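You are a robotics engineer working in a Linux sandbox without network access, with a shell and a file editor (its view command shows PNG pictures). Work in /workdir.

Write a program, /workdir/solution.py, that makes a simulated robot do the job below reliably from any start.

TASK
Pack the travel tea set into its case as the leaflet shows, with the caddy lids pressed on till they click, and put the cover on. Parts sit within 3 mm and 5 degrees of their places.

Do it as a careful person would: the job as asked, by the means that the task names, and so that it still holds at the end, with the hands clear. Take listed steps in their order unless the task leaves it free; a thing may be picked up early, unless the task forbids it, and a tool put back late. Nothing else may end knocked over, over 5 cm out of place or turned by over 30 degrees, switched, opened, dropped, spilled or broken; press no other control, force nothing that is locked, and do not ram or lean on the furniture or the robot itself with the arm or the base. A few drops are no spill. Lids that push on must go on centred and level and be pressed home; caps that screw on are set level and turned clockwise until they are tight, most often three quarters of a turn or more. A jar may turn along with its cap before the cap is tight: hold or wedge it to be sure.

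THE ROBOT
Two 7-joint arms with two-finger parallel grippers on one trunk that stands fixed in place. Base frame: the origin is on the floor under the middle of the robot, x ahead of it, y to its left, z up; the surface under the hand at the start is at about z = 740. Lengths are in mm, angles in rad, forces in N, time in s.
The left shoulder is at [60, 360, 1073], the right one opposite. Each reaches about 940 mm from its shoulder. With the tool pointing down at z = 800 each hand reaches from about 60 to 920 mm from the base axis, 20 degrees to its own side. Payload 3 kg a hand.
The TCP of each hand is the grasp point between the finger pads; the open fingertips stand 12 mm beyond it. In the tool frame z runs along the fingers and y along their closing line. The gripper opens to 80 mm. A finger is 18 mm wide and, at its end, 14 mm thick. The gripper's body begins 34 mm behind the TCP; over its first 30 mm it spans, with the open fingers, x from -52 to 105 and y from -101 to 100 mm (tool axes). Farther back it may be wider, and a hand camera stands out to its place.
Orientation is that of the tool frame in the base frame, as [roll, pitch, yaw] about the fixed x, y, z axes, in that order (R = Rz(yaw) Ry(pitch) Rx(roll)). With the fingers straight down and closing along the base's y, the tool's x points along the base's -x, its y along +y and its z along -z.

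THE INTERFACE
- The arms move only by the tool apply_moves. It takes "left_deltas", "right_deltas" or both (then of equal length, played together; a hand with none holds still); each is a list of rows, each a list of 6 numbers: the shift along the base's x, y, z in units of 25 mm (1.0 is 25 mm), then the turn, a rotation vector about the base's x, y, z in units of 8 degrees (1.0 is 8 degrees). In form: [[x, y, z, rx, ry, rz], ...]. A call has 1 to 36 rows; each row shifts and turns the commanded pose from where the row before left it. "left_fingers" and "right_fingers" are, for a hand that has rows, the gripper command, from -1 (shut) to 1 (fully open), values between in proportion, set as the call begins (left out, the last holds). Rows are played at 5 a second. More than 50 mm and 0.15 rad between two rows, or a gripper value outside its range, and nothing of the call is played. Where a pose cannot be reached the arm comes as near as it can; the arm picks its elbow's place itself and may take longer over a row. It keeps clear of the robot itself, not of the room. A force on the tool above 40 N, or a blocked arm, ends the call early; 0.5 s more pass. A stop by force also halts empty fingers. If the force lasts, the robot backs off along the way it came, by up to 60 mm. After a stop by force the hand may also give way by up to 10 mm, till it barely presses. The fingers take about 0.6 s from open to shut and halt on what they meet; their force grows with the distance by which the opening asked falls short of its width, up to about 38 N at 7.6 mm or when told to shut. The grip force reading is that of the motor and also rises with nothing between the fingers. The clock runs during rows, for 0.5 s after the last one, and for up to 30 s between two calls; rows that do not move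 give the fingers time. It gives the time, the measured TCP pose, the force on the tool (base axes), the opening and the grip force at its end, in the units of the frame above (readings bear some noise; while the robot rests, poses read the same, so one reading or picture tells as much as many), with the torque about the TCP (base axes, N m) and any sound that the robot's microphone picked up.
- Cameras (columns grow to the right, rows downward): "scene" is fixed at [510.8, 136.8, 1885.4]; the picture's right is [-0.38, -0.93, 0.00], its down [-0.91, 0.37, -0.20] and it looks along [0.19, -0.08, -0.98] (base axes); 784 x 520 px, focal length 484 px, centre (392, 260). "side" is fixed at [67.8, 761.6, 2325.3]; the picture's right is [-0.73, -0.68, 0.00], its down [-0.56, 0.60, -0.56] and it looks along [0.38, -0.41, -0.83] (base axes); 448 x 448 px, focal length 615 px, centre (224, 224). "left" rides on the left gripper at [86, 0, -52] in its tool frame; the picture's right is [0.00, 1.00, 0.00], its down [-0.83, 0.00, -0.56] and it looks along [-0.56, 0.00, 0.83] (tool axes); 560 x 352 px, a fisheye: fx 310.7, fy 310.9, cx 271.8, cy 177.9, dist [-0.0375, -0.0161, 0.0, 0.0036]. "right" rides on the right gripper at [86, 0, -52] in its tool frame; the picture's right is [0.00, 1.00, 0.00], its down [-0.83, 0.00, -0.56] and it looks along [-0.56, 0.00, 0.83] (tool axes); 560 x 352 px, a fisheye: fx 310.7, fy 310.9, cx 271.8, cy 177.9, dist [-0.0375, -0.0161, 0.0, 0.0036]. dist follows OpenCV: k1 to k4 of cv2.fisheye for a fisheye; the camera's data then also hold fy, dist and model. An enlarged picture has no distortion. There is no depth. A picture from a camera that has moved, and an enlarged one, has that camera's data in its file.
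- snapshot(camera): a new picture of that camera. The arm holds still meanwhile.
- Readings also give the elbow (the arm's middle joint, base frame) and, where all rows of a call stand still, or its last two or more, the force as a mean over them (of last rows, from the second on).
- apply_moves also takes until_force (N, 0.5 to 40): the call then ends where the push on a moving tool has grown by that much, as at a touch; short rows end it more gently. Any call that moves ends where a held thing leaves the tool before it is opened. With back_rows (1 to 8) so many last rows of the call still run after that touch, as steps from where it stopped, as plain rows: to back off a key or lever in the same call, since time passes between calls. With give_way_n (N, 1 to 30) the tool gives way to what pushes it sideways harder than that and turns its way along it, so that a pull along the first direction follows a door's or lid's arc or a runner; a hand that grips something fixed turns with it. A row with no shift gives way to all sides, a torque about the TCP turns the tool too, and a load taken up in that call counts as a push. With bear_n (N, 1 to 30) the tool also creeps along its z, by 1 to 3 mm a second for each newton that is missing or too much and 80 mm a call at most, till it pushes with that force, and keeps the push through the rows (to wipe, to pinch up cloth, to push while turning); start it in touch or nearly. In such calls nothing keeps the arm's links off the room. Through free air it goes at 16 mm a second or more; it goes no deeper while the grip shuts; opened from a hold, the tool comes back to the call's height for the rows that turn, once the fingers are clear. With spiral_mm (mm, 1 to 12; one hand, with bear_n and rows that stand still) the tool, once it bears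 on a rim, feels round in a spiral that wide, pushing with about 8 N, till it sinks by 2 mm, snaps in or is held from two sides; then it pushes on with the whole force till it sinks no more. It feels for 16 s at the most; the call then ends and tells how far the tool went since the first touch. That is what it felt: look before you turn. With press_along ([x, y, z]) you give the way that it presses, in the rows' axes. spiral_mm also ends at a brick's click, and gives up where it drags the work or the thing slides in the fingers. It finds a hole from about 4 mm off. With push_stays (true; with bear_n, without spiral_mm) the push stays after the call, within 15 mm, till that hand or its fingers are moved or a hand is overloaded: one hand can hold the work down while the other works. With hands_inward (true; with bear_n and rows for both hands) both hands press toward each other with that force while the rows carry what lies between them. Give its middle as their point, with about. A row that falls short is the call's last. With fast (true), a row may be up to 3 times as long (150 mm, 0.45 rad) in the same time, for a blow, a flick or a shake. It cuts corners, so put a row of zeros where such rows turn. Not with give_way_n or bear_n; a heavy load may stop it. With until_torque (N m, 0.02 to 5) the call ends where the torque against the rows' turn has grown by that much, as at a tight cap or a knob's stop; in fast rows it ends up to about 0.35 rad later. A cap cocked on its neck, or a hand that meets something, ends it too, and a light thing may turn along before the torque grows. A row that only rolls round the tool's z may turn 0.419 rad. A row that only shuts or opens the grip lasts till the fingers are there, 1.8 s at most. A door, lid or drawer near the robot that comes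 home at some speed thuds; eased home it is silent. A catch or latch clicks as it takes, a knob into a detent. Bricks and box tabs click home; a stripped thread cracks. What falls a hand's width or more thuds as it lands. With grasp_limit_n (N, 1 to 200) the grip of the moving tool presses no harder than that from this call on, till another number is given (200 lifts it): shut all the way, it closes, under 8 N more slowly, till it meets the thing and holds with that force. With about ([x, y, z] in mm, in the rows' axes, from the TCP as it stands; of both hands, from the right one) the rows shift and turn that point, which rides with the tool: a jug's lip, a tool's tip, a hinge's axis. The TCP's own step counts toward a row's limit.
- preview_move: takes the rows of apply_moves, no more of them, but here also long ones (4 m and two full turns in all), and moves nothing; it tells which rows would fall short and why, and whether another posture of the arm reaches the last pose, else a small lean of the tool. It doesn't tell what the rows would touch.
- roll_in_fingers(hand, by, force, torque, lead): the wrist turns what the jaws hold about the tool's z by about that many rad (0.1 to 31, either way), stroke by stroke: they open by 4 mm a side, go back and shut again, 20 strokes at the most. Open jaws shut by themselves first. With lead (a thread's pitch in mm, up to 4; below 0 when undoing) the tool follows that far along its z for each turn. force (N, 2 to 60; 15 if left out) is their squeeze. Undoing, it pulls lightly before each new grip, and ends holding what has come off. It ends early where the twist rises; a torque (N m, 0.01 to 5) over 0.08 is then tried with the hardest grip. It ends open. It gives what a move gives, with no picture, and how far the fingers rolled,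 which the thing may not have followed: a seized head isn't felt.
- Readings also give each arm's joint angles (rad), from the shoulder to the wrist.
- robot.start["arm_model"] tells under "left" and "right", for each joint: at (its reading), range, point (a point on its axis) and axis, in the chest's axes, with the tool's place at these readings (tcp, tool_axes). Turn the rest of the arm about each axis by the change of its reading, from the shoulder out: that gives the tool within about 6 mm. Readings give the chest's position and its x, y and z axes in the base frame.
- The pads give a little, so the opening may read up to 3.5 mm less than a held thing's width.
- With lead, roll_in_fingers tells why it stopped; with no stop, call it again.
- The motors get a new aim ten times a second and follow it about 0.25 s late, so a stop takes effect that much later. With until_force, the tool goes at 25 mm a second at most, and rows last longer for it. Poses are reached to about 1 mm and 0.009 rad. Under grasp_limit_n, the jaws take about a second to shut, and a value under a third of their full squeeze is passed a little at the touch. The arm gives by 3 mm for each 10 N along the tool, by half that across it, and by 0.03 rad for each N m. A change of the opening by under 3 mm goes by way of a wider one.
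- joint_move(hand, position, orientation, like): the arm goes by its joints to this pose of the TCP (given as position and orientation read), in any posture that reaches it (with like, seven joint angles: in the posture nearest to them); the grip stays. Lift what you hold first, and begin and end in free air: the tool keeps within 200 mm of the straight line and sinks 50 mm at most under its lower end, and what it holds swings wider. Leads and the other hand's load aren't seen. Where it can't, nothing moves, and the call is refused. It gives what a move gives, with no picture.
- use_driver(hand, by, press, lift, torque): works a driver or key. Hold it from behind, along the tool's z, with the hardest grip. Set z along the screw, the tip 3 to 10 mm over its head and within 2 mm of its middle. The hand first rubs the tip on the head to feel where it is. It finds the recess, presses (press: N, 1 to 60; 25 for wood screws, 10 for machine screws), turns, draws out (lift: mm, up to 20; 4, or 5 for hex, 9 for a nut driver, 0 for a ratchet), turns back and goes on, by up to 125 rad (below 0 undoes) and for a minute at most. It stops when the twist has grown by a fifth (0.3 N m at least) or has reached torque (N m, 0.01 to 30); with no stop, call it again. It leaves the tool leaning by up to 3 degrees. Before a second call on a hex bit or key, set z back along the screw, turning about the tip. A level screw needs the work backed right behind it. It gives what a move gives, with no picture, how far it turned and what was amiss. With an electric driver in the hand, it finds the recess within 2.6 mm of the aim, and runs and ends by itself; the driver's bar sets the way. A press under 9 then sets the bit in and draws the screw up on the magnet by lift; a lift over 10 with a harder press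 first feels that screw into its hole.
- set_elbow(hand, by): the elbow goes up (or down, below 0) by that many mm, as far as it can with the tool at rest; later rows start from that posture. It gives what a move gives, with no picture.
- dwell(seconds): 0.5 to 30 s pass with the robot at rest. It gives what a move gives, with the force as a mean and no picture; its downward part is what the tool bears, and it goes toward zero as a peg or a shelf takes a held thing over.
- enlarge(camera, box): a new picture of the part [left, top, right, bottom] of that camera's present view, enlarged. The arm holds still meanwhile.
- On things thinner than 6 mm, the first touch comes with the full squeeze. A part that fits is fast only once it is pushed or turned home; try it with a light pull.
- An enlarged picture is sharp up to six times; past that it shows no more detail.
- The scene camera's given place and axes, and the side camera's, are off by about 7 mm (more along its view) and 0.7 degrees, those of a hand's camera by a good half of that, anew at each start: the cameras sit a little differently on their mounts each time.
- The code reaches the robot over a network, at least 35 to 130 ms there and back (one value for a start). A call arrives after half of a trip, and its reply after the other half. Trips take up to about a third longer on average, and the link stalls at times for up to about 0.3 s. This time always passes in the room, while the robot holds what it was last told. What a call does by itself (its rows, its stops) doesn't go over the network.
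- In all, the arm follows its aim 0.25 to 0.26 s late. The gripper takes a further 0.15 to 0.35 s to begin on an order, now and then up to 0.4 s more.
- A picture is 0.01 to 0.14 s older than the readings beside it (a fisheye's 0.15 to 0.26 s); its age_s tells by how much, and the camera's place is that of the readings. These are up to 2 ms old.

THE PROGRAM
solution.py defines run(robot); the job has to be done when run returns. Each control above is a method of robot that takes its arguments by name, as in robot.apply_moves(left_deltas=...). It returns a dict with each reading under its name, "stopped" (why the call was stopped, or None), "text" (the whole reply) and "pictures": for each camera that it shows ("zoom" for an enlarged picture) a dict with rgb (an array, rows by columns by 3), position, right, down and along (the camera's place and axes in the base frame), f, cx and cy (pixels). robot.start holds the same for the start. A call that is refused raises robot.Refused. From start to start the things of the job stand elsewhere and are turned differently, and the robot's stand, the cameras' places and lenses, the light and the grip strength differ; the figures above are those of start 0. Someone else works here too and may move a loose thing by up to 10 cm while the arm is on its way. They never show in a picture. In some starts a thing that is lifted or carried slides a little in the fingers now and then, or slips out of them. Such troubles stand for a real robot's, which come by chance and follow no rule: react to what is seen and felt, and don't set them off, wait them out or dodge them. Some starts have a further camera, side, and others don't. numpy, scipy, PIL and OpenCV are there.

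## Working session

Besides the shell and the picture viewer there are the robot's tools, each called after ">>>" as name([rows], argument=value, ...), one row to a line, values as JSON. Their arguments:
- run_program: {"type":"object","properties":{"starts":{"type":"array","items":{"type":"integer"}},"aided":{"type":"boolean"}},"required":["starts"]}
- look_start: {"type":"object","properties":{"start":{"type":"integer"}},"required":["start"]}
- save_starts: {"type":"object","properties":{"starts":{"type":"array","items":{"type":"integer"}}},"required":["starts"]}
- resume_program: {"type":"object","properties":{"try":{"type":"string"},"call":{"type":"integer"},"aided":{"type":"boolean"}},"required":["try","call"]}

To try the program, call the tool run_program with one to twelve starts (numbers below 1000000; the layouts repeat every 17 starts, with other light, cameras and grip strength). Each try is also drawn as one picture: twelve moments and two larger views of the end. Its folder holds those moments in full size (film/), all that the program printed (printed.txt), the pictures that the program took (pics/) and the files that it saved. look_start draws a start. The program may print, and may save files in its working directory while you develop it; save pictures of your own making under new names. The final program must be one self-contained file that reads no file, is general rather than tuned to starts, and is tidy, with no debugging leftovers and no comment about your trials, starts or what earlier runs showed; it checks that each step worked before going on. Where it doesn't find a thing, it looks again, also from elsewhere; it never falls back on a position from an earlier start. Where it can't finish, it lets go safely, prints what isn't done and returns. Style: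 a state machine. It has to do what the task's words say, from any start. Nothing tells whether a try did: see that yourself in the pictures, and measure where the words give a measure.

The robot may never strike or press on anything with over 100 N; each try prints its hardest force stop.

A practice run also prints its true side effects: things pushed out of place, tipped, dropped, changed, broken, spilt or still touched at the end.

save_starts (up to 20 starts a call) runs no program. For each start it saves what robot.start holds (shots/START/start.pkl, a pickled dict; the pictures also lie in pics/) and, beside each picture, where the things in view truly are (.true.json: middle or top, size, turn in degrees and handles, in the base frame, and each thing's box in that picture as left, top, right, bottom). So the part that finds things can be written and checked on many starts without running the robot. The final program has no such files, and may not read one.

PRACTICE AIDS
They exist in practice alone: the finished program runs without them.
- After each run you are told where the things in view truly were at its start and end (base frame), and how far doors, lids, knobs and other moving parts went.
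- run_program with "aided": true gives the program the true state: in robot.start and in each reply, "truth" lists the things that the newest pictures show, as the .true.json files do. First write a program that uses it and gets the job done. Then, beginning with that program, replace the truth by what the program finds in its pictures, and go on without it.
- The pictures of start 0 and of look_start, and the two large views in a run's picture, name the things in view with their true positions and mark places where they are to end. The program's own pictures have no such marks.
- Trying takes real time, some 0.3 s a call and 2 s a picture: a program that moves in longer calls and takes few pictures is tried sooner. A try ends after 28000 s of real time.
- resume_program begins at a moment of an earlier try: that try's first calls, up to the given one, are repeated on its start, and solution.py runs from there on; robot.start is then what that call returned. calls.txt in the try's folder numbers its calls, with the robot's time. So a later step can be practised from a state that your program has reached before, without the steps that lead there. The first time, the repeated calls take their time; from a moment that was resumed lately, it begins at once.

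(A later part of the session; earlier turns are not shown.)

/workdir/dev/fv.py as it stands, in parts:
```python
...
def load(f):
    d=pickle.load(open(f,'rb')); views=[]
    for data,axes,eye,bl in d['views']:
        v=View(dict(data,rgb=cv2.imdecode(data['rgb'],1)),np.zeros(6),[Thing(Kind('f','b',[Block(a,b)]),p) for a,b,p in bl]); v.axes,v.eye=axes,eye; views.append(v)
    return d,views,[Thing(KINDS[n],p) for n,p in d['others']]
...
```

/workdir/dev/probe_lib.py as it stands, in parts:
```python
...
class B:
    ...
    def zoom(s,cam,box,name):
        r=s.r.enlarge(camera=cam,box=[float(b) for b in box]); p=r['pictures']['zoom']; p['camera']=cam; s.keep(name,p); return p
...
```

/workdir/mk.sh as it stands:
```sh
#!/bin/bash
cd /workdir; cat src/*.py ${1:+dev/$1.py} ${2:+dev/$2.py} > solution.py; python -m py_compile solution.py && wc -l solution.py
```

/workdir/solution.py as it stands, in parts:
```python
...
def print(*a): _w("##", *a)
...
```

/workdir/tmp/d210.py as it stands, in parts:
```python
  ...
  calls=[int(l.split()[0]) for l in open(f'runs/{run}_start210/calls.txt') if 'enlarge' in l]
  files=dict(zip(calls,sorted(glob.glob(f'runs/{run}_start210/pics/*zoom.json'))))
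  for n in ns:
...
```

```bash
cd /workdir; cp -r src src_043; ./mk.sh; awk 'length>120' solution.py; grep -n "still_shows\|untouched\|open(\|pickle\|DEV" solution.py; python - <<'E'
import ast,re
s=open('/workdir/solution.py').read(); t=ast.parse(s)
names=[n.name for n in ast.walk(t) if isinstance(n,(ast.FunctionDef,ast.ClassDef))]+[a.asname or a.name for n in ast.walk(t) if isinstance(n,(ast.Import,ast.ImportFrom)) for a in n.names]
print([n for n in set(names) if len(re.findall(r'\b'+n+r'\b',s,re.I))<2])
E
diff -r src_038 src
```

```text
2380 solution.py
[]
diff -r src_038/a_shapes.py src/a_shapes.py
9c9
< from itertools import islice
---
> from itertools import chain, islice
diff -r src_038/c_search.py src/c_search.py
13a14,18
> def colour_cast(image):
>     """The tint that a camera gives to grey, from its whole view of the mostly grey room."""
>     return np.median(tint(image[::4, ::4].astype(float)).reshape(-1, 2), 0)
> 
> 
40,41c45,46
<         tints = tint(colours[inside])
<         self.grey = np.median(np.vstack([tints[norm(tints) < 0.25], (0, 0)]), 0)
---
>         tints, cast = tint(colours[inside]), view.data["cast"]
>         self.grey = np.median(np.vstack([tints[norm(tints - cast) < 0.25], cast]), 0)
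106c111,116
<     def still_shows(self, thing, others):
---
>     def can_see(self, thing, others):
>         """Whether enough of a thing at this place would show to tell if it is there."""
>         edges = thing.kind.edges(carry(inverse(thing.pose), self.view.eye))[0]
>         return len(self.view.outline(thing, others)[0]) > 0.4 * len(edges)
> 
>     def is_gone(self, thing, others):
108c118,119
<         return fit(trial, [self.view], others) > 0.6 and self.has_its_colour(trial, others)
---
>         shows = fit(trial, [self.view], others) > 0.6 and self.has_its_colour(trial, others)
>         return not shows and self.can_see(thing, others)
130c141
<                 if evidence > 4 and not overlaps(thing, known):
---
>                 if evidence > 4 and self.can_see(thing, known) and not overlaps(thing, known):
diff -r src_038/d_robot.py src/d_robot.py
206a207
>         self.casts = {camera: colour_cast(robot.start["pictures"][camera]["rgb"]) for camera in self.mounts}
223a225,227
>     def _view(self, camera, data, blockers=()):
>         return View(dict(data, cast=self.casts[camera]), self.mounts[camera], blockers)
> 
226a231,233
>     def scene(self):
>         return self._view("scene", self.call("snapshot", camera="scene")["pictures"]["scene"])
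> 
237c244
<         return View(data, self.mounts[camera], blockers)
---
>         return self._view(camera, data, blockers)
260c267
<         return View(whole, self.mounts["scene"])
---
>         return self._view("scene", whole)
diff -r src_038/f_job.py src/f_job.py
198c198,203
<     def find_case_again(self, search):
---
>     def case_guesses(self, first):
>         """Rough poses of the case, each with the search that shows it: the given one, and then those of the hands."""
>         searches = chain([first], self.hand_searches([(780, 0)], 480.0))
>         return ((guess, search) for search in searches for guess in search.guesses(CASE))
> 
>     def find_case_again(self):
200c205
<         if self.refit(self.case, [search.view], 8.0):
---
>         if self.refit(self.case, [self.search.view], 8.0):
202c207
<         cover = self.missing() == [COVER] and find_cover(search)
---
>         cover = self.missing() == [COVER] and find_cover(self.search)
205c210
<         for guess in search.guesses(CASE):
---
>         for guess, search in self.case_guesses(self.search):
499a505,514
>     def hand_searches(self, places, distance):
>         """Yields searches in the hands' views of places on the table; the right hand looks at their mirror images."""
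>         for arm in self.rig.arms:
>             for target in np.array([(x, arm.side * y, self.table) for x, y in places]):
>                 viewpoint = arm.viewpoint(target, distance, tool_axes(arm.bearing(target), 15 * DEG))
>                 if viewpoint is not None:
>                     self.park(but=arm)
>                     arm.swing(viewpoint, rest=2)
>                     yield Search(self.rig.look(arm.name, surroundings(target, 0.6 * distance, 60.0)), self.table)
> 
502,509c517,523
<         for arm in self.rig.arms if self.missing() else ():
<             self.park(but=arm)
<             for target in np.array([(720, 380, 0), (900, 340, 0), (850, 60, 0)]) * (1, arm.side, 0) + UP * self.table:
<                 viewpoint = arm.viewpoint(target, 380.0, tool_axes(arm.bearing(target), 15 * DEG))
<                 if self.missing() and viewpoint is not None:
<                     arm.swing(viewpoint, rest=2)
<                     view = self.rig.look(arm.name, surroundings(target, 230.0, 60.0))
<                     self.loose += Search(view, self.table).find(self.missing(), self.others())
---
>         searches = self.hand_searches([(720, 380), (900, 340), (850, 60)], 380.0)
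>         while self.missing() and (search := next(searches, None)):
>             for thing in search.find(self.missing(), self.others()):
>                 if thing.kind is COVER:
>                     self.note(thing)
>                 else:
>                     self.examine(thing.kind, thing.middle, [thing.pose])
516,518c530,531
<         scene = View(self.rig.call("snapshot", camera="scene")["pictures"]["scene"], self.rig.mounts["scene"])
<         guesses = Search(scene, self.table).guesses(CASE)
<         if not guesses:
---
>         guess, _ = next(self.case_guesses(Search(self.rig.scene(), self.table)), (None, None))
>         if guess is None:
520c533
<         case, mounts = Thing(CASE, guesses[0]), self.rig.mounts
---
>         case, mounts = Thing(CASE, guess), self.rig.mounts
544c557
<         untouched = [thing for thing in self.loose if not self.plan or thing is not self.plan.thing]
---
>         trusted = [thing for thing in self.loose if not self.plan or thing is not self.plan.thing]
546,547c559,560
<         self.find_case_again(self.search)
<         self.loose = [thing for thing in untouched if self.search.still_shows(thing, self.others())]
---
>         self.find_case_again()
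>         self.loose = [thing for thing in trusted if not self.search.is_gone(thing, self.others())]
550c563,564
<             self.first_image, untouched = view.image, self.loose
---
>             trusted = [thing for thing in self.loose if thing.match > 0.7 or not self.missing()]
>             self.first_image = view.image
553c567
<                           if all(norm(new.position - old.position) > 4 for old in untouched if old.kind is new.kind)]
---
>                           if all(norm(new.position - old.position) > 4 for old in trusted if old.kind is new.kind)]
557c571
<         """Looks closely at what has turned up in a new place, and for what is missing: it may have fallen over."""
---
>         """Looks closely at what is doubtful or in a new place, and for what is missing: it may have fallen over."""
563a578,579
>         if not (self.plan or self.packed()):
>             self.look_for_missing()
```

>>> run_program(starts=[217,218,219,220,221,222,223,224,225,226,227,228])

```text
start 217: the program ran to its end; ended at 677 s after 332 calls; force stops 0; side effects: none; picture: runs/044_start217/film.png
truly, at the start (base frame, mm): tea case middle [723.0, -63.0, 758.0], turned -82.0 degrees; small teapot middle [911.0, -251.0, 765.0], turned -83.0 degrees; tall infuser middle [936.0, -429.0, 761.0], turned -123.0 degrees; small teapot lid middle [827.0, -266.0, 753.0], turned -99.0 degrees; tea pitcher middle [802.0, -359.0, 769.0], turned -74.0 degrees; shallow strainer middle [809.0, -470.0, 753.0], turned -90.0 degrees; tasting cup middle [682.0, 165.0, 756.0], turned -64.0 degrees; tasting cup middle [661.0, 249.0, 756.0], turned -101.0 degrees; tasting cup middle [694.0, 370.0, 756.0], turned -73.0 degrees; tasting cup middle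 [763.0, 166.0, 756.0], turned -89.0 degrees; tasting cup middle [758.0, 248.0, 756.0], turned -95.0 degrees; tasting cup middle [785.0, 359.0, 756.0], turned -96.0 degrees; red tea caddy middle [744.0, -258.0, 769.0], turned -96.0 degrees; blue tea caddy middle [725.0, -352.0, 769.0], turned -98.0 degrees; tea scoop middle [709.0, -472.0, 749.0], turned 20.0 degrees; case cover middle [925.0, 250.0, 799.0], turned -90.0 degrees
truly, at the end (base frame, mm): tea case middle [728.0, -19.0, 758.0], turned -82.0 degrees; small teapot middle [769.0, 54.0, 783.0], turned -82.0 degrees; tall infuser middle [768.0, 53.0, 795.0], turned -141.0 degrees; small teapot lid middle [769.0, 54.0, 824.0], turned -76.0 degrees; tea pitcher middle [782.0, -47.0, 787.0], turned -83.0 degrees; shallow strainer middle [782.0, -47.0, 811.0], turned -59.0 degrees; tasting cup middle [658.0, 72.0, 774.0], turned -72.0 degrees; tasting cup middle [669.0, 5.0, 774.0], turned -116.0 degrees; tasting cup middle [658.0, 71.0, 783.0], turned -103.0 degrees; tasting cup middle [676.0, -60.0, 783.0], turned -77.0 degrees; tasting cup middle [676.0, -59.0, 774.0], turned -177.0 degrees; tasting cup middle [669.0, 5.0, 783.0], turned -126.0 degrees; red tea caddy middle [792.0, -113.0, 787.0], turned -89.0 degrees; blue tea caddy middle [691.0, -128.0, 787.0], turned -76.0 degrees; tea scoop middle [719.0, 10.0, 778.0], turned 98.0 degrees; case cover middle [727.0, -19.0, 825.0], turned -82.0 degrees
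The tea set is packed and the cover is on.

start 218: the program ran to its end; ended at 1004 s after 533 calls; force stops 0; side effects: none; picture: runs/044_start218/film.png
truly, at the start (base frame, mm): tea case middle [727.0, -53.0, 758.0], turned -87.0 degrees; small teapot middle [944.0, -284.0, 765.0], turned -100.0 degrees; tall infuser middle [903.0, -480.0, 761.0], turned -113.0 degrees; small teapot lid middle [852.0, -243.0, 753.0], turned -78.0 degrees; tea pitcher middle [819.0, -337.0, 769.0], turned -90.0 degrees; shallow strainer middle [805.0, -435.0, 753.0], turned -97.0 degrees; tasting cup middle [668.0, 159.0, 756.0], turned -60.0 degrees; tasting cup middle [658.0, 248.0, 756.0], turned -63.0 degrees; tasting cup middle [661.0, 356.0, 756.0], turned -69.0 degrees; tasting cup middle [750.0, 170.0, 756.0], turned -82.0 degrees; tasting cup middle [773.0, 247.0, 756.0], turned -92.0 degrees; tasting cup middle [764.0, 347.0, 756.0], turned -107.0 degrees; red tea caddy middle [752.0, -240.0, 769.0], turned -79.0 degrees; blue tea caddy middle [750.0, -350.0, 769.0], turned -87.0 degrees; tea scoop middle [701.0, -488.0, 749.0], turned -23.0 degrees; case cover middle [925.0, 250.0, 799.0], turned -90.0 degrees
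truly, at the end (base frame, mm): tea case middle [727.0, -53.0, 758.0], turned -87.0 degrees; small teapot middle [774.0, 16.0, 783.0], turned -88.0 degrees; tall infuser middle [775.0, 15.0, 795.0], turned -81.0 degrees; small teapot lid middle [775.0, 16.0, 824.0], turned -53.0 degrees; tea pitcher middle [778.0, -85.0, 787.0], turned -89.0 degrees; shallow strainer middle [778.0, -86.0, 811.0], turned -71.0 degrees; tasting cup middle [666.0, 43.0, 774.0], turned -72.0 degrees; tasting cup middle [670.0, -24.0, 774.0], turned -83.0 degrees; tasting cup middle [667.0, 42.0, 783.0], turned -97.0 degrees; tasting cup middle [672.0, -90.0, 774.0], turned -161.0 degrees; tasting cup middle [672.0, -91.0, 783.0], turned 138.0 degrees; tasting cup middle [670.0, -25.0, 783.0], turned -136.0 degrees; red tea caddy middle [784.0, -154.0, 787.0], turned -76.0 degrees; blue tea caddy middle [682.0, -159.0, 787.0], turned -70.0 degrees; tea scoop middle [721.0, -23.0, 778.0], turned 93.0 degrees; case cover middle [727.0, -52.0, 825.0], turned -87.0 degrees
carry: the right arm stopped in row 25 (right hand): the held thing left the tool; the commanded pose is now the measured one
carry: the left arm stopped in row 7 (left hand): the held thing left the tool; the commanded pose is now the measured one
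carry: the right arm stopped in row 13 (right hand): the held thing left the tool; the commanded pose is now the measured one
approach: the blue caddy is not where it was
The tea set is packed and the cover is on.

start 219: the program ran to its end; ended at 834 s after 417 calls; force stops 0; side effects: none; picture: runs/044_start219/film.png
truly, at the start (base frame, mm): tea case middle [787.0, -63.0, 758.0], turned -93.0 degrees; small teapot middle [935.0, -316.0, 765.0], turned -72.0 degrees; tall infuser middle [902.0, -451.0, 761.0], turned -57.0 degrees; small teapot lid middle [830.0, -270.0, 753.0], turned -92.0 degrees; tea pitcher middle [826.0, -363.0, 769.0], turned -93.0 degrees; shallow strainer middle [820.0, -469.0, 753.0], turned -79.0 degrees; tasting cup middle [631.0, 36.0, 756.0], turned -87.0 degrees; tasting cup middle [645.0, 201.0, 756.0], turned -118.0 degrees; tasting cup middle [670.0, 294.0, 756.0], turned -99.0 degrees; tasting cup middle [740.0, 143.0, 756.0], turned -73.0 degrees; tasting cup middle [753.0, 234.0, 756.0], turned -70.0 degrees; tasting cup middle [745.0, 318.0, 756.0], turned -82.0 degrees; red tea caddy middle [729.0, -273.0, 769.0], turned -98.0 degrees; blue tea caddy middle [739.0, -355.0, 769.0], turned -99.0 degrees; tea scoop middle [687.0, -433.0, 749.0], turned 15.0 degrees; case cover middle [913.0, 241.0, 799.0], turned -89.0 degrees
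truly, at the end (base frame, mm): tea case middle [787.0, -63.0, 758.0], turned -93.0 degrees; small teapot middle [842.0, 0.0, 783.0], turned -94.0 degrees; tall infuser middle [842.0, 0.0, 795.0], turned -33.0 degrees; small teapot lid middle [842.0, -1.0, 824.0], turned -103.0 degrees; tea pitcher middle [835.0, -101.0, 787.0], turned -95.0 degrees; shallow strainer middle [834.0, -102.0, 811.0], turned -53.0 degrees; tasting cup middle [739.0, 38.0, 774.0], turned -83.0 degrees; tasting cup middle [729.0, -94.0, 774.0], turned -137.0 degrees; tasting cup middle [738.0, 38.0, 783.0], turned -117.0 degrees; tasting cup middle [733.0, -28.0, 774.0], turned -90.0 degrees; tasting cup middle [729.0, -93.0, 783.0], turned -101.0 degrees; tasting cup middle [734.0, -28.0, 783.0], turned -118.0 degrees; red tea caddy middle [831.0, -169.0, 787.0], turned -94.0 degrees; blue tea caddy middle [732.0, -163.0, 787.0], turned -80.0 degrees; tea scoop middle [783.0, -33.0, 778.0], turned 87.0 degrees; case cover middle [787.0, -63.0, 825.0], turned -93.0 degrees
carry: the right arm stopped in row 12 (right hand): the held thing left the tool; the commanded pose is now the measured one
The tea set is packed and the cover is on.

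start 220: the program ran to its end; ended at 719 s after 402 calls; force stops 0; side effects: none; picture: runs/044_start220/film.png
truly, at the start (base frame, mm): tea case middle [784.0, -54.0, 758.0], turned -94.0 degrees; small teapot middle [930.0, -287.0, 765.0], turned -66.0 degrees; tall infuser middle [917.0, -418.0, 761.0], turned -52.0 degrees; small teapot lid middle [813.0, -246.0, 753.0], turned -93.0 degrees; tea pitcher middle [812.0, -335.0, 769.0], turned -93.0 degrees; shallow strainer middle [830.0, -481.0, 753.0], turned -80.0 degrees; tasting cup middle [630.0, 118.0, 756.0], turned -88.0 degrees; tasting cup middle [674.0, 244.0, 756.0], turned -111.0 degrees; tasting cup middle [680.0, 331.0, 756.0], turned -89.0 degrees; tasting cup middle [703.0, 149.0, 756.0], turned -88.0 degrees; tasting cup middle [777.0, 172.0, 756.0], turned -95.0 degrees; tasting cup middle [762.0, 334.0, 756.0], turned -97.0 degrees; red tea caddy middle [732.0, -264.0, 769.0], turned -106.0 degrees; blue tea caddy middle [714.0, -338.0, 769.0], turned -90.0 degrees; tea scoop middle [686.0, -456.0, 749.0], turned -12.0 degrees; case cover middle [919.0, 260.0, 799.0], turned -90.0 degrees
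truly, at the end (base frame, mm): tea case middle [784.0, -54.0, 758.0], turned -94.0 degrees; small teapot middle [838.0, 8.0, 783.0], turned -95.0 degrees; tall infuser middle [838.0, 8.0, 795.0], turned -34.0 degrees; small teapot lid middle [838.0, 10.0, 824.0], turned -112.0 degrees; tea pitcher middle [832.0, -92.0, 787.0], turned -94.0 degrees; shallow strainer middle [832.0, -92.0, 811.0], turned -54.0 degrees; tasting cup middle [731.0, -17.0, 774.0], turned -100.0 degrees; tasting cup middle [724.0, -85.0, 774.0], turned -134.0 degrees; tasting cup middle [730.0, -19.0, 783.0], turned -116.0 degrees; tasting cup middle [735.0, 48.0, 774.0], turned -92.0 degrees; tasting cup middle [725.0, -85.0, 783.0], turned -145.0 degrees; tasting cup middle [735.0, 46.0, 783.0], turned -124.0 degrees; red tea caddy middle [826.0, -160.0, 787.0], turned -102.0 degrees; blue tea caddy middle [726.0, -154.0, 787.0], turned -70.0 degrees; tea scoop middle [780.0, -24.0, 778.0], turned -94.0 degrees; case cover middle [784.0, -53.0, 825.0], turned -94.0 degrees
carry: the scoop is not in the fingers as it was
The tea set is packed and the cover is on.

start 221: the program ran to its end; ended at 684 s after 376 calls; force stops 0; side effects: none; picture: runs/044_start221/film.png
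truly, at the start (base frame, mm): tea case middle [787.0, -55.0, 758.0], turned -91.0 degrees; small teapot middle [946.0, -303.0, 765.0], turned -47.0 degrees; tall infuser middle [937.0, -440.0, 761.0], turned -89.0 degrees; small teapot lid middle [812.0, -280.0, 753.0], turned -81.0 degrees; tea pitcher middle [818.0, -369.0, 769.0], turned -96.0 degrees; shallow strainer middle [794.0, -505.0, 753.0], turned -85.0 degrees; tasting cup middle [675.0, 156.0, 756.0], turned -106.0 degrees; tasting cup middle [667.0, 232.0, 756.0], turned -91.0 degrees; tasting cup middle [637.0, 335.0, 756.0], turned -119.0 degrees; tasting cup middle [771.0, 141.0, 756.0], turned -77.0 degrees; tasting cup middle [748.0, 249.0, 756.0], turned -73.0 degrees; tasting cup middle [757.0, 343.0, 756.0], turned -92.0 degrees; red tea caddy middle [637.0, -174.0, 769.0], turned -100.0 degrees; blue tea caddy middle [736.0, -296.0, 769.0], turned -114.0 degrees; tea scoop middle [682.0, -457.0, 749.0], turned 1.0 degrees; case cover middle [925.0, 250.0, 799.0], turned -90.0 degrees
truly, at the end (base frame, mm): tea case middle [787.0, -55.0, 758.0], turned -91.0 degrees; small teapot middle [838.0, 11.0, 783.0], turned -92.0 degrees; tall infuser middle [838.0, 10.0, 795.0], turned -91.0 degrees; small teapot lid middle [838.0, 9.0, 824.0], turned -105.0 degrees; tea pitcher middle [836.0, -91.0, 787.0], turned -90.0 degrees; shallow strainer middle [836.0, -90.0, 811.0], turned -56.0 degrees; tasting cup middle [733.0, 44.0, 774.0], turned -115.0 degrees; tasting cup middle [731.0, -21.0, 774.0], turned -108.0 degrees; tasting cup middle [731.0, -23.0, 783.0], turned -150.0 degrees; tasting cup middle [731.0, -88.0, 783.0], turned -116.0 degrees; tasting cup middle [730.0, -88.0,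 774.0], turned -142.0 degrees; tasting cup middle [732.0, 44.0, 783.0], turned -116.0 degrees; red tea caddy middle [836.0, -158.0, 787.0], turned -101.0 degrees; blue tea caddy middle [734.0, -157.0, 787.0], turned -100.0 degrees; tea scoop middle [782.0, -25.0, 778.0], turned 89.0 degrees; case cover middle [786.0, -56.0, 825.0], turned -91.0 degrees
The tea set is packed and the cover is on.

start 222: the program ran to its end; ended at 641 s after 351 calls; force stops 0; side effects: none; picture: runs/044_start222/film.png
truly, at the start (base frame, mm): tea case middle [741.0, -70.0, 758.0], turned -90.0 degrees; small teapot middle [919.0, -213.0, 765.0], turned -64.0 degrees; tall infuser middle [903.0, -364.0, 761.0], turned -86.0 degrees; small teapot lid middle [825.0, -264.0, 753.0], turned -88.0 degrees; tea pitcher middle [821.0, -372.0, 769.0], turned -81.0 degrees; shallow strainer middle [884.0, -478.0, 753.0], turned -62.0 degrees; tasting cup middle [635.0, 171.0, 756.0], turned -90.0 degrees; tasting cup middle [663.0, 257.0, 756.0], turned -77.0 degrees; tasting cup middle [643.0, 348.0, 756.0], turned -111.0 degrees; tasting cup middle [753.0, 157.0, 756.0], turned -102.0 degrees; tasting cup middle [759.0, 231.0, 756.0], turned -95.0 degrees; tasting cup middle [761.0, 363.0, 756.0], turned -102.0 degrees; red tea caddy middle [743.0, -265.0, 769.0], turned -102.0 degrees; blue tea caddy middle [719.0, -330.0, 769.0], turned -86.0 degrees; tea scoop middle [732.0, -446.0, 749.0], turned 14.0 degrees; case cover middle [918.0, 298.0, 799.0], turned -92.0 degrees
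truly, at the end (base frame, mm): tea case middle [741.0, -70.0, 758.0], turned -90.0 degrees; small teapot middle [791.0, -3.0, 783.0], turned -90.0 degrees; tall infuser middle [791.0, -4.0, 795.0], turned -52.0 degrees; small teapot lid middle [791.0, -4.0, 824.0], turned -72.0 degrees; tea pitcher middle [791.0, -103.0, 787.0], turned -89.0 degrees; shallow strainer middle [791.0, -104.0, 811.0], turned -32.0 degrees; tasting cup middle [685.0, 28.0, 774.0], turned -98.0 degrees; tasting cup middle [684.0, -103.0, 774.0], turned -108.0 degrees; tasting cup middle [685.0, 27.0, 783.0], turned -141.0 degrees; tasting cup middle [685.0, -37.0, 774.0], turned -27.0 degrees; tasting cup middle [685.0, -104.0, 783.0], turned -125.0 degrees; tasting cup middle [685.0, -39.0, 783.0], turned -133.0 degrees; red tea caddy middle [791.0, -172.0, 787.0], turned -94.0 degrees; blue tea caddy middle [691.0, -174.0, 787.0], turned -70.0 degrees; tea scoop middle [736.0, -40.0, 778.0], turned 90.0 degrees; case cover middle [740.0, -70.0, 825.0], turned -90.0 degrees
The tea set is packed and the cover is on.

start 223: the program ran to its end; ended at 893 s after 496 calls; force stops 0; side effects: none; picture: runs/044_start223/film.png
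truly, at the start (base frame, mm): tea case middle [770.0, -52.0, 758.0], turned -88.0 degrees; small teapot middle [939.0, -234.0, 765.0], turned -77.0 degrees; tall infuser middle [904.0, -394.0, 761.0], turned -112.0 degrees; small teapot lid middle [827.0, -248.0, 753.0], turned -79.0 degrees; tea pitcher middle [806.0, -341.0, 769.0], turned -95.0 degrees; shallow strainer middle [823.0, -443.0, 753.0], turned -78.0 degrees; tasting cup middle [640.0, 170.0, 756.0], turned -96.0 degrees; tasting cup middle [677.0, 242.0, 756.0], turned -93.0 degrees; tasting cup middle [675.0, 338.0, 756.0], turned -105.0 degrees; tasting cup middle [761.0, 174.0, 756.0], turned -80.0 degrees; tasting cup middle [765.0, 255.0, 756.0], turned -89.0 degrees; tasting cup middle [753.0, 327.0, 756.0], turned -93.0 degrees; red tea caddy middle [717.0, -264.0, 769.0], turned -105.0 degrees; blue tea caddy middle [717.0, -356.0, 769.0], turned -93.0 degrees; tea scoop middle [705.0, -460.0, 749.0], turned 23.0 degrees; case cover middle [912.0, 264.0, 799.0], turned -89.0 degrees
truly, at the end (base frame, mm): tea case middle [770.0, -52.0, 758.0], turned -88.0 degrees; small teapot middle [819.0, 15.0, 783.0], turned -88.0 degrees; tall infuser middle [818.0, 16.0, 795.0], turned -124.0 degrees; small teapot lid middle [819.0, 16.0, 824.0], turned -84.0 degrees; tea pitcher middle [822.0, -86.0, 787.0], turned -88.0 degrees; shallow strainer middle [822.0, -86.0, 811.0], turned -53.0 degrees; tasting cup middle [713.0, 44.0, 774.0], turned -105.0 degrees; tasting cup middle [713.0, -22.0, 774.0], turned -109.0 degrees; tasting cup middle [713.0, -21.0, 783.0], turned -139.0 degrees; tasting cup middle [714.0, -88.0, 774.0], turned -177.0 degrees; tasting cup middle [715.0, -89.0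, 783.0], turned -133.0 degrees; tasting cup middle [713.0, 43.0, 783.0], turned -114.0 degrees; red tea caddy middle [823.0, -154.0, 787.0], turned -96.0 degrees; blue tea caddy middle [724.0, -156.0, 787.0], turned -76.0 degrees; tea scoop middle [765.0, -23.0, 778.0], turned 92.0 degrees; case cover middle [770.0, -53.0, 825.0], turned -88.0 degrees
approach: the cup is not where it was
carry: the right arm stopped in row 7 (right hand): the held thing left the tool; the commanded pose is now the measured one
The tea set is packed and the cover is on.

start 224: the program ran to its end; ended at 925 s after 513 calls; force stops 0; side effects: none; picture: runs/044_start224/film.png
truly, at the start (base frame, mm): tea case middle [768.0, -65.0, 758.0], turned -96.0 degrees; small teapot middle [955.0, -315.0, 765.0], turned -55.0 degrees; tall infuser middle [913.0, -472.0, 761.0], turned -73.0 degrees; small teapot lid middle [847.0, -285.0, 753.0], turned -96.0 degrees; tea pitcher middle [809.0, -369.0, 769.0], turned -107.0 degrees; shallow strainer middle [833.0, -465.0, 753.0], turned -88.0 degrees; tasting cup middle [652.0, 139.0, 756.0], turned -110.0 degrees; tasting cup middle [659.0, 250.0, 756.0], turned -91.0 degrees; tasting cup middle [672.0, 333.0, 756.0], turned -104.0 degrees; tasting cup middle [743.0, 160.0, 756.0], turned -85.0 degrees; tasting cup middle [760.0, 237.0, 756.0], turned -87.0 degrees; tasting cup middle [756.0, 328.0, 756.0], turned -110.0 degrees; red tea caddy middle [733.0, -258.0, 769.0], turned -98.0 degrees; blue tea caddy middle [730.0, -345.0, 769.0], turned -90.0 degrees; tea scoop middle [657.0, -444.0, 749.0], turned 19.0 degrees; case cover middle [925.0, 250.0, 799.0], turned -90.0 degrees
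truly, at the end (base frame, mm): tea case middle [768.0, -65.0, 758.0], turned -96.0 degrees; small teapot middle [825.0, -4.0, 783.0], turned -98.0 degrees; tall infuser middle [826.0, -5.0, 795.0], turned -42.0 degrees; small teapot lid middle [825.0, -5.0, 824.0], turned -95.0 degrees; tea pitcher middle [814.0, -104.0, 787.0], turned -96.0 degrees; shallow strainer middle [815.0, -104.0, 811.0], turned -50.0 degrees; tasting cup middle [723.0, 39.0, 774.0], turned -116.0 degrees; tasting cup middle [708.0, -91.0, 774.0], turned -119.0 degrees; tasting cup middle [715.0, -26.0, 783.0], turned -134.0 degrees; tasting cup middle [715.0, -26.0, 774.0], turned -99.0 degrees; tasting cup middle [709.0, -92.0, 783.0], turned -123.0 degrees; tasting cup middle [722.0, 39.0, 783.0], turned -132.0 degrees; red tea caddy middle [807.0, -171.0, 787.0], turned -89.0 degrees; blue tea caddy middle [707.0, -160.0, 787.0], turned -72.0 degrees; tea scoop middle [767.0, -35.0, 778.0], turned 84.0 degrees; case cover middle [768.0, -65.0, 825.0], turned -97.0 degrees
approach: the scoop is not where it was
carry: the right arm stopped in row 12 (right hand): the held thing left the tool; the commanded pose is now the measured one
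carry: the left arm stopped in row 8 (left hand): the held thing left the tool; the commanded pose is now the measured one
The tea set is packed and the cover is on.

start 225: the program ran to its end; ended at 695 s after 391 calls; force stops 0; side effects: none; picture: runs/044_start225/film.png
truly, at the start (base frame, mm): tea case middle [785.0, -56.0, 758.0], turned -86.0 degrees; small teapot middle [922.0, -284.0, 765.0], turned -73.0 degrees; tall infuser middle [911.0, -405.0, 761.0], turned -117.0 degrees; small teapot lid middle [721.0, -254.0, 753.0], turned -77.0 degrees; tea pitcher middle [797.0, -353.0, 769.0], turned -95.0 degrees; shallow strainer middle [817.0, -497.0, 753.0], turned -61.0 degrees; tasting cup middle [628.0, 98.0, 756.0], turned -93.0 degrees; tasting cup middle [687.0, 192.0, 756.0], turned -84.0 degrees; tasting cup middle [675.0, 303.0, 756.0], turned -86.0 degrees; tasting cup middle [767.0, 167.0, 756.0], turned -97.0 degrees; tasting cup middle [771.0, 262.0, 756.0], turned -86.0 degrees; tasting cup middle [753.0, 353.0, 756.0], turned -76.0 degrees; red tea caddy middle [638.0, -214.0, 769.0], turned -100.0 degrees; blue tea caddy middle [716.0, -367.0, 769.0], turned -95.0 degrees; tea scoop middle [694.0, -484.0, 749.0], turned -9.0 degrees; case cover middle [925.0, 250.0, 799.0], turned -90.0 degrees
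truly, at the end (base frame, mm): tea case middle [785.0, -56.0, 758.0], turned -86.0 degrees; small teapot middle [830.0, 15.0, 783.0], turned -87.0 degrees; tall infuser middle [830.0, 15.0, 795.0], turned -87.0 degrees; small teapot lid middle [830.0, 16.0, 824.0], turned -111.0 degrees; tea pitcher middle [837.0, -87.0, 787.0], turned -85.0 degrees; shallow strainer middle [837.0, -87.0, 811.0], turned -34.0 degrees; tasting cup middle [722.0, 39.0, 774.0], turned -96.0 degrees; tasting cup middle [726.0, -27.0, 774.0], turned -125.0 degrees; tasting cup middle [722.0, 38.0, 783.0], turned -105.0 degrees; tasting cup middle [731.0, -94.0, 774.0], turned -175.0 degrees; tasting cup middle [731.0, -94.0, 783.0], turned -112.0 degrees; tasting cup middle [726.0, -26.0, 783.0], turned -109.0 degrees; red tea caddy middle [842.0, -155.0, 787.0], turned -103.0 degrees; blue tea caddy middle [743.0, -164.0, 787.0], turned -76.0 degrees; tea scoop middle [777.0, -27.0, 778.0], turned -86.0 degrees; case cover middle [784.0, -57.0, 825.0], turned -86.0 degrees
The tea set is packed and the cover is on.

start 226: the program ran to its end; ended at 657 s after 328 calls; force stops 0; side effects: none; picture: runs/044_start226/film.png
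truly, at the start (base frame, mm): tea case middle [771.0, -59.0, 758.0], turned -82.0 degrees; small teapot middle [950.0, -256.0, 765.0], turned -72.0 degrees; tall infuser middle [945.0, -415.0, 761.0], turned -71.0 degrees; small teapot lid middle [796.0, -273.0, 753.0], turned -89.0 degrees; tea pitcher middle [833.0, -365.0, 769.0], turned -111.0 degrees; shallow strainer middle [819.0, -460.0, 753.0], turned -61.0 degrees; tasting cup middle [640.0, 171.0, 756.0], turned -98.0 degrees; tasting cup middle [701.0, 247.0, 756.0], turned -87.0 degrees; tasting cup middle [626.0, 365.0, 756.0], turned -83.0 degrees; tasting cup middle [748.0, 167.0, 756.0], turned -106.0 degrees; tasting cup middle [771.0, 246.0, 756.0], turned -90.0 degrees; tasting cup middle [740.0, 346.0, 756.0], turned -65.0 degrees; red tea caddy middle [710.0, -275.0, 769.0], turned -90.0 degrees; blue tea caddy middle [744.0, -362.0, 769.0], turned -106.0 degrees; tea scoop middle [680.0, -469.0, 749.0], turned -21.0 degrees; case cover middle [912.0, 259.0, 799.0], turned -89.0 degrees
truly, at the end (base frame, mm): tea case middle [771.0, -59.0, 758.0], turned -82.0 degrees; small teapot middle [811.0, 14.0, 783.0], turned -82.0 degrees; tall infuser middle [811.0, 14.0, 795.0], turned -83.0 degrees; small teapot lid middle [812.0, 14.0, 824.0], turned -88.0 degrees; tea pitcher middle [824.0, -86.0, 787.0], turned -82.0 degrees; shallow strainer middle [825.0, -85.0, 811.0], turned -37.0 degrees; tasting cup middle [701.0, 30.0, 774.0], turned -105.0 degrees; tasting cup middle [711.0, -35.0, 774.0], turned -109.0 degrees; tasting cup middle [720.0, -100.0, 783.0], turned -121.0 degrees; tasting cup middle [711.0, -35.0, 783.0], turned -129.0 degrees; tasting cup middle [719.0, -100.0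, 774.0], turned 169.0 degrees; tasting cup middle [701.0, 31.0, 783.0], turned -100.0 degrees; red tea caddy middle [835.0, -154.0, 787.0], turned -83.0 degrees; blue tea caddy middle [737.0, -167.0, 787.0], turned -91.0 degrees; tea scoop middle [761.0, -31.0, 778.0], turned 98.0 degrees; case cover middle [770.0, -59.0, 825.0], turned -82.0 degrees
The tea set is packed and the cover is on.

start 227: the program ran to its end; ended at 665 s after 376 calls; force stops 0; side effects: none; picture: runs/044_start227/film.png
truly, at the start (base frame, mm): tea case middle [752.0, -69.0, 758.0], turned -95.0 degrees; small teapot middle [911.0, -231.0, 765.0], turned -95.0 degrees; tall infuser middle [920.0, -341.0, 761.0], turned -87.0 degrees; small teapot lid middle [827.0, -272.0, 753.0], turned -82.0 degrees; tea pitcher middle [815.0, -349.0, 769.0], turned -93.0 degrees; shallow strainer middle [872.0, -440.0, 753.0], turned -80.0 degrees; tasting cup middle [699.0, 165.0, 756.0], turned -87.0 degrees; tasting cup middle [647.0, 246.0, 756.0], turned -98.0 degrees; tasting cup middle [682.0, 332.0, 756.0], turned -74.0 degrees; tasting cup middle [780.0, 134.0, 756.0], turned -89.0 degrees; tasting cup middle [763.0, 243.0, 756.0], turned -87.0 degrees; tasting cup middle [767.0, 361.0, 756.0], turned -87.0 degrees; red tea caddy middle [753.0, -277.0, 769.0], turned -87.0 degrees; blue tea caddy middle [724.0, -368.0, 769.0], turned -102.0 degrees; tea scoop middle [663.0, -473.0, 749.0], turned 33.0 degrees; case cover middle [925.0, 250.0, 799.0], turned -90.0 degrees
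truly, at the end (base frame, mm): tea case middle [750.0, -70.0, 758.0], turned -95.0 degrees; small teapot middle [805.0, -9.0, 783.0], turned -94.0 degrees; tall infuser middle [805.0, -9.0, 795.0], turned -58.0 degrees; small teapot lid middle [806.0, -8.0, 824.0], turned -71.0 degrees; tea pitcher middle [797.0, -109.0, 787.0], turned -94.0 degrees; shallow strainer middle [797.0, -109.0, 811.0], turned -54.0 degrees; tasting cup middle [703.0, 32.0, 774.0], turned -99.0 degrees; tasting cup middle [697.0, -33.0, 774.0], turned -133.0 degrees; tasting cup middle [702.0, 32.0, 783.0], turned -101.0 degrees; tasting cup middle [691.0, -99.0, 783.0], turned -139.0 degrees; tasting cup middle [692.0, -98.0, 774.0], turned 171.0 degrees; tasting cup middle [697.0, -34.0, 783.0], turned -121.0 degrees; red tea caddy middle [793.0, -177.0, 787.0], turned -76.0 degrees; blue tea caddy middle [692.0, -170.0, 787.0], turned -84.0 degrees; tea scoop middle [747.0, -40.0, 778.0], turned 86.0 degrees; case cover middle [749.0, -71.0, 825.0], turned -95.0 degrees
The tea set is packed and the cover is on.

start 228: the program ran to its end; ended at 660 s after 355 calls; force stops 0; side effects: none; picture: runs/044_start228/film.png
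truly, at the start (base frame, mm): tea case middle [774.0, -58.0, 758.0], turned -98.0 degrees; small teapot middle [922.0, -302.0, 765.0], turned -82.0 degrees; tall infuser middle [941.0, -447.0, 761.0], turned -124.0 degrees; small teapot lid middle [837.0, -279.0, 753.0], turned -95.0 degrees; tea pitcher middle [813.0, -371.0, 769.0], turned -107.0 degrees; shallow strainer middle [833.0, -469.0, 753.0], turned -112.0 degrees; tasting cup middle [661.0, 155.0, 756.0], turned -81.0 degrees; tasting cup middle [667.0, 241.0, 756.0], turned -78.0 degrees; tasting cup middle [634.0, 348.0, 756.0], turned -74.0 degrees; tasting cup middle [744.0, 161.0, 756.0], turned -100.0 degrees; tasting cup middle [771.0, 242.0, 756.0], turned -87.0 degrees; tasting cup middle [756.0, 354.0, 756.0], turned -82.0 degrees; red tea caddy middle [622.0, -191.0, 769.0], turned -85.0 degrees; blue tea caddy middle [758.0, -297.0, 769.0], turned -79.0 degrees; tea scoop middle [678.0, -452.0, 749.0], turned 9.0 degrees; case cover middle [918.0, 271.0, 799.0], turned -90.0 degrees
truly, at the end (base frame, mm): tea case middle [774.0, -59.0, 758.0], turned -98.0 degrees; small teapot middle [831.0, 1.0, 783.0], turned -98.0 degrees; tall infuser middle [832.0, 1.0, 795.0], turned -124.0 degrees; small teapot lid middle [833.0, 2.0, 824.0], turned -95.0 degrees; tea pitcher middle [820.0, -99.0, 787.0], turned -98.0 degrees; shallow strainer middle [820.0, -100.0, 811.0], turned -82.0 degrees; tasting cup middle [731.0, 46.0, 774.0], turned -88.0 degrees; tasting cup middle [714.0, -85.0, 774.0], turned -123.0 degrees; tasting cup middle [722.0, -20.0, 783.0], turned -104.0 degrees; tasting cup middle [722.0, -20.0, 774.0], turned -122.0 degrees; tasting cup middle [714.0, -86.0, 783.0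], turned -132.0 degrees; tasting cup middle [730.0, 45.0, 783.0], turned -104.0 degrees; red tea caddy middle [810.0, -167.0, 787.0], turned -85.0 degrees; blue tea caddy middle [710.0, -155.0, 787.0], turned -63.0 degrees; tea scoop middle [772.0, -29.0, 778.0], turned 83.0 degrees; case cover middle [774.0, -59.0, 825.0], turned -98.0 degrees
The tea set is packed and the cover is on.
```

```bash
cd /workdir; cat > tmp/t044.txt <<'E'
217|728 -19 -82|769 54 -82|768 53|769 54|782 -47 -83|782 -47|658 72 669 5 658 71 676 -60 676 -59 669 5|792 -113|691 -128|719 10 98|727 -19 -82
218|727 -53 -87|774 16 -88|775 15|775 16|778 -85 -89|778 -86|666 43 670 -24 667 42 672 -90 672 -91 670 -25|784 -154|682 -159|721 -23 93|727 -52 -87
219|787 -63 -93|842 0 -94|842 0|842 -1|835 -101 -95|834 -102|739 38 729 -94 738 38 733 -28 729 -93 734 -28|831 -169|732 -163|783 -33 87|787 -63 -93
220|784 -54 -94|838 8 -95|838 8|838 10|832 -92 -94|832 -92|731 -17 724 -85 730 -19 735 48 725 -85 735 46|826 -160|726 -154|780 -24 -94|784 -53 -94
221|787 -55 -91|838 11 -92|838 10|838 9|836 -91 -90|836 -90|733 44 731 -21 731 -23 731 -88 730 -88 732 44|836 -158|734 -157|782 -25 89|786 -56 -91
222|741 -70 -90|791 -3 -90|791 -4|791 -4|791 -103 -89|791 -104|685 28 684 -103 685 27 685 -37 685 -104 685 -39|791 -172|691 -174|736 -40 90|740 -70 -90
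223|770 -52 -88|819 15 -88|818 16|819 16|822 -86 -88|822 -86|713 44 713 -22 713 -21 714 -88 715 -89 713 43|823 -154|724 -156|765 -23 92|770 -53 -88
224|768 -65 -96|825 -4 -98|826 -5|825 -5|814 -104 -96|815 -104|723 39 708 -91 715 -26 715 -26 709 -92 722 39|807 -171|707 -160|767 -35 84|768 -65 -97
225|785 -56 -86|830 15 -87|830 15|830 16|837 -87 -85|837 -87|722 39 726 -27 722 38 731 -94 731 -94 726 -26|842 -155|743 -164|777 -27 -86|784 -57 -86
226|771 -59 -82|811 14 -82|811 14|812 14|824 -86 -82|825 -85|701 30 711 -35 720 -100 711 -35 719 -100 701 31|835 -154|737 -167|761 -31 98|770 -59 -82
227|750 -70 -95|805 -9 -94|805 -9|806 -8|797 -109 -94|797 -109|703 32 697 -33 702 32 691 -99 692 -98 697 -34|793 -177|692 -170|747 -40 86|749 -71 -95
228|774 -59 -98|831 1 -98|832 1|833 2|820 -99 -98|820 -100|731 46 714 -85 722 -20 722 -20 714 -86 730 45|810 -167|710 -155|772 -29 83|774 -59 -98
E
head -2 tmp/t037.txt; cat tmp/chk.py; python tmp/chk.py tmp/t044.txt; cmp solution.py runs/044_start228/solution.py && echo same
python - <<'E'
import glob,json,cv2,numpy as np
ims=[]
for r in sorted(glob.glob('/workdir/runs/044_start*')):
    fs=sorted(glob.glob(r+'/pics/*zoom.json'))[::-1]
    # last overview: left camera looking outward (+x) from near the case
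    for f in fs:
        d=json.load(open(f))
        if d['position'][2]<1050 and d['along'][0]>0.45 and d['position'][0]<700 and abs(d['position'][1])<200: break
    im=cv2.imread(f[:-4]+'png'); k=min(480/im.shape[1],340/im.shape[0]); im=cv2.resize(im,None,fx=k,fy=k,interpolation=cv2.INTER_AREA)
    o=np.zeros((340,480,3),np.uint8); o[:im.shape[0],:im.shape[1]]=im; cv2.putText(o,r[-3:]+' -%d'%fs.index(f),(5,20),0,.7,(0,0,255),2); ims.append(o)
cv2.imwrite('/workdir/tmp/o44.png',np.vstack([np.hstack(ims[i:i+3]) for i in range(0,12,3)]))
E
```

```text
193|705 -45 -94|759 20 -93|759 20|760 20|753 -82 -94|753 -81|655 57|650 -10|655 58|646 -75|646 -74|651 -9|747 -151|648 -143|702 -14 86|704 -45 -94
195|715 -61 -86|759 9 -86|759 8|759 9|767 -91 -85|767 -92|657 -32|661 -99|657 -33|652 32|661 -99|653 32|772 -162|672 -168|708 -32 94|714 -62 -86
"""end truth, one start a line: start | case x y yaw | teapot x y yaw | infuser | lid | pitcher x y yaw | strainer | 6 cups | red | blue | scoop x y yaw | cover x y yaw"""
import sys, numpy as np
NAMES="teapot infuser lid pitcher strainer c c c c c c red blue scoop cover".split()
P=dict(teapot=[(-66,50)],infuser=[(-66,50)],lid=[(-66,50)],pitcher=[(34,50)],strainer=[(34,50)],c=[(-98,-56),(-32,-56),(34,-56)],red=[(103,50)],blue=[(103,-50)],scoop=[(-30,-5)],cover=[(0,0)])
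for line in open(sys.argv[1]):
    f=[np.array(x.split(),float) for x in line.split("|")]; s=int(f[0][0]); case=f[1]; items=f[2:]
    # the case's turn is rounded: refine it within the rounding by the parts
    def errs(yaw):
        a=np.radians(yaw); R=np.array([[np.cos(a),-np.sin(a)],[np.sin(a),np.cos(a)]])
        return [min(((R.T@(it[:2]-case[:2])-p) for p in P[n]),key=np.linalg.norm) for n,it in zip(NAMES,items)]
    yaw=min(case[2]+np.linspace(-.5,.5,11),key=lambda y:sum((e**2).sum() for n,e in zip(NAMES,errs(y)) if n not in("teapot",)))
    e=errs(yaw); d=[np.linalg.norm(x) for x in e]
    turn=[abs((it[2]-case[2]+90)%180-90) for it in items if len(it)>2]
    print(s," ".join(f"{n[:3]}{x:.1f}" for n,x in zip(NAMES,d)),"| worst %.1f mm, %d deg"%(max(d),max(turn)), "teapot",e[0].round(1))
    ALL=globals().setdefault("ALL",[]); ALL.append(e)
if len(sys.argv)>2:
    A=np.array(ALL)
    for i,n in enumerate(NAMES): print(n,A[:,i].mean(0).round(2),A[:,i].std(0).round(2))
217 tea1.3 inf0.7 lid1.3 pit1.8 str1.8 c2.4 c125.7 c68.4 c51.4 c63.6 | worst 125.7 mm, 31 deg teapot [-0.1  1.3]
218 tea1.1 inf2.3 lid2.1 pit1.5 str2.3 c1.8 c127.8 c69.2 c51.9 c64.1 | worst 127.8 mm, 37 deg teapot [-0.   1.1]
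219 tea2.3 inf2.3 lid2.8 pit1.9 str3.2 c3.7 c125.8 c68.5 c50.7 c64.5 | worst 125.8 mm, 78 deg teapot [0.7 2.2]
220 tea0.8 inf0.8 lid1.2 pit1.0 str1.0 c1.9 c125.3 c69.5 c50.2 c64.0 | worst 125.3 mm, 82 deg teapot [0.8 0.1]
221 tea0.6 inf0.7 lid1.6 pit1.7 str0.9 c1.3 c126.2 c68.6 c50.8 c64.1 | worst 126.2 mm, 78 deg teapot [-0.4  0.4]
222 tea0.8 inf0.7 lid0.7 pit0.6 str0.5 c1.0 c125.4 c69.7 c51.3 c63.6 | worst 125.4 mm, 54 deg teapot [-0.6  0.6]
223 tea2.2 inf0.9 lid1.9 pit2.3 str2.3 c3.3 c125.9 c68.1 c52.3 c65.0 | worst 125.9 mm, 81 deg teapot [1.2 1.9]
224 tea0.9 inf2.1 lid1.3 pit0.6 str0.6 c1.7 c125.0 c66.6 c52.2 c64.5 | worst 125.0 mm, 84 deg teapot [-0.2  0.9]
225 tea1.3 inf1.3 lid2.3 pit1.1 str1.1 c1.8 c125.8 c70.6 c50.4 c64.0 | worst 125.8 mm, 88 deg teapot [-1.3  0.4]
226 tea0.5 inf0.5 lid1.3 pit1.7 str0.5 c0.4 c126.1 c68.1 c50.3 c63.6 | worst 126.1 mm, 73 deg teapot [-0.3  0.4]
227 tea0.9 inf0.9 lid1.0 pit1.2 str1.2 c1.1 c127.7 c70.5 c50.7 c64.2 | worst 127.7 mm, 72 deg teapot [0.9 0. ]
228 tea1.6 inf1.1 lid2.2 pit0.9 str1.2 c0.6 c126.0 c69.7 c50.2 c64.5 | worst 126.0 mm, 88 deg teapot [-0.9 -1.3]
same
```

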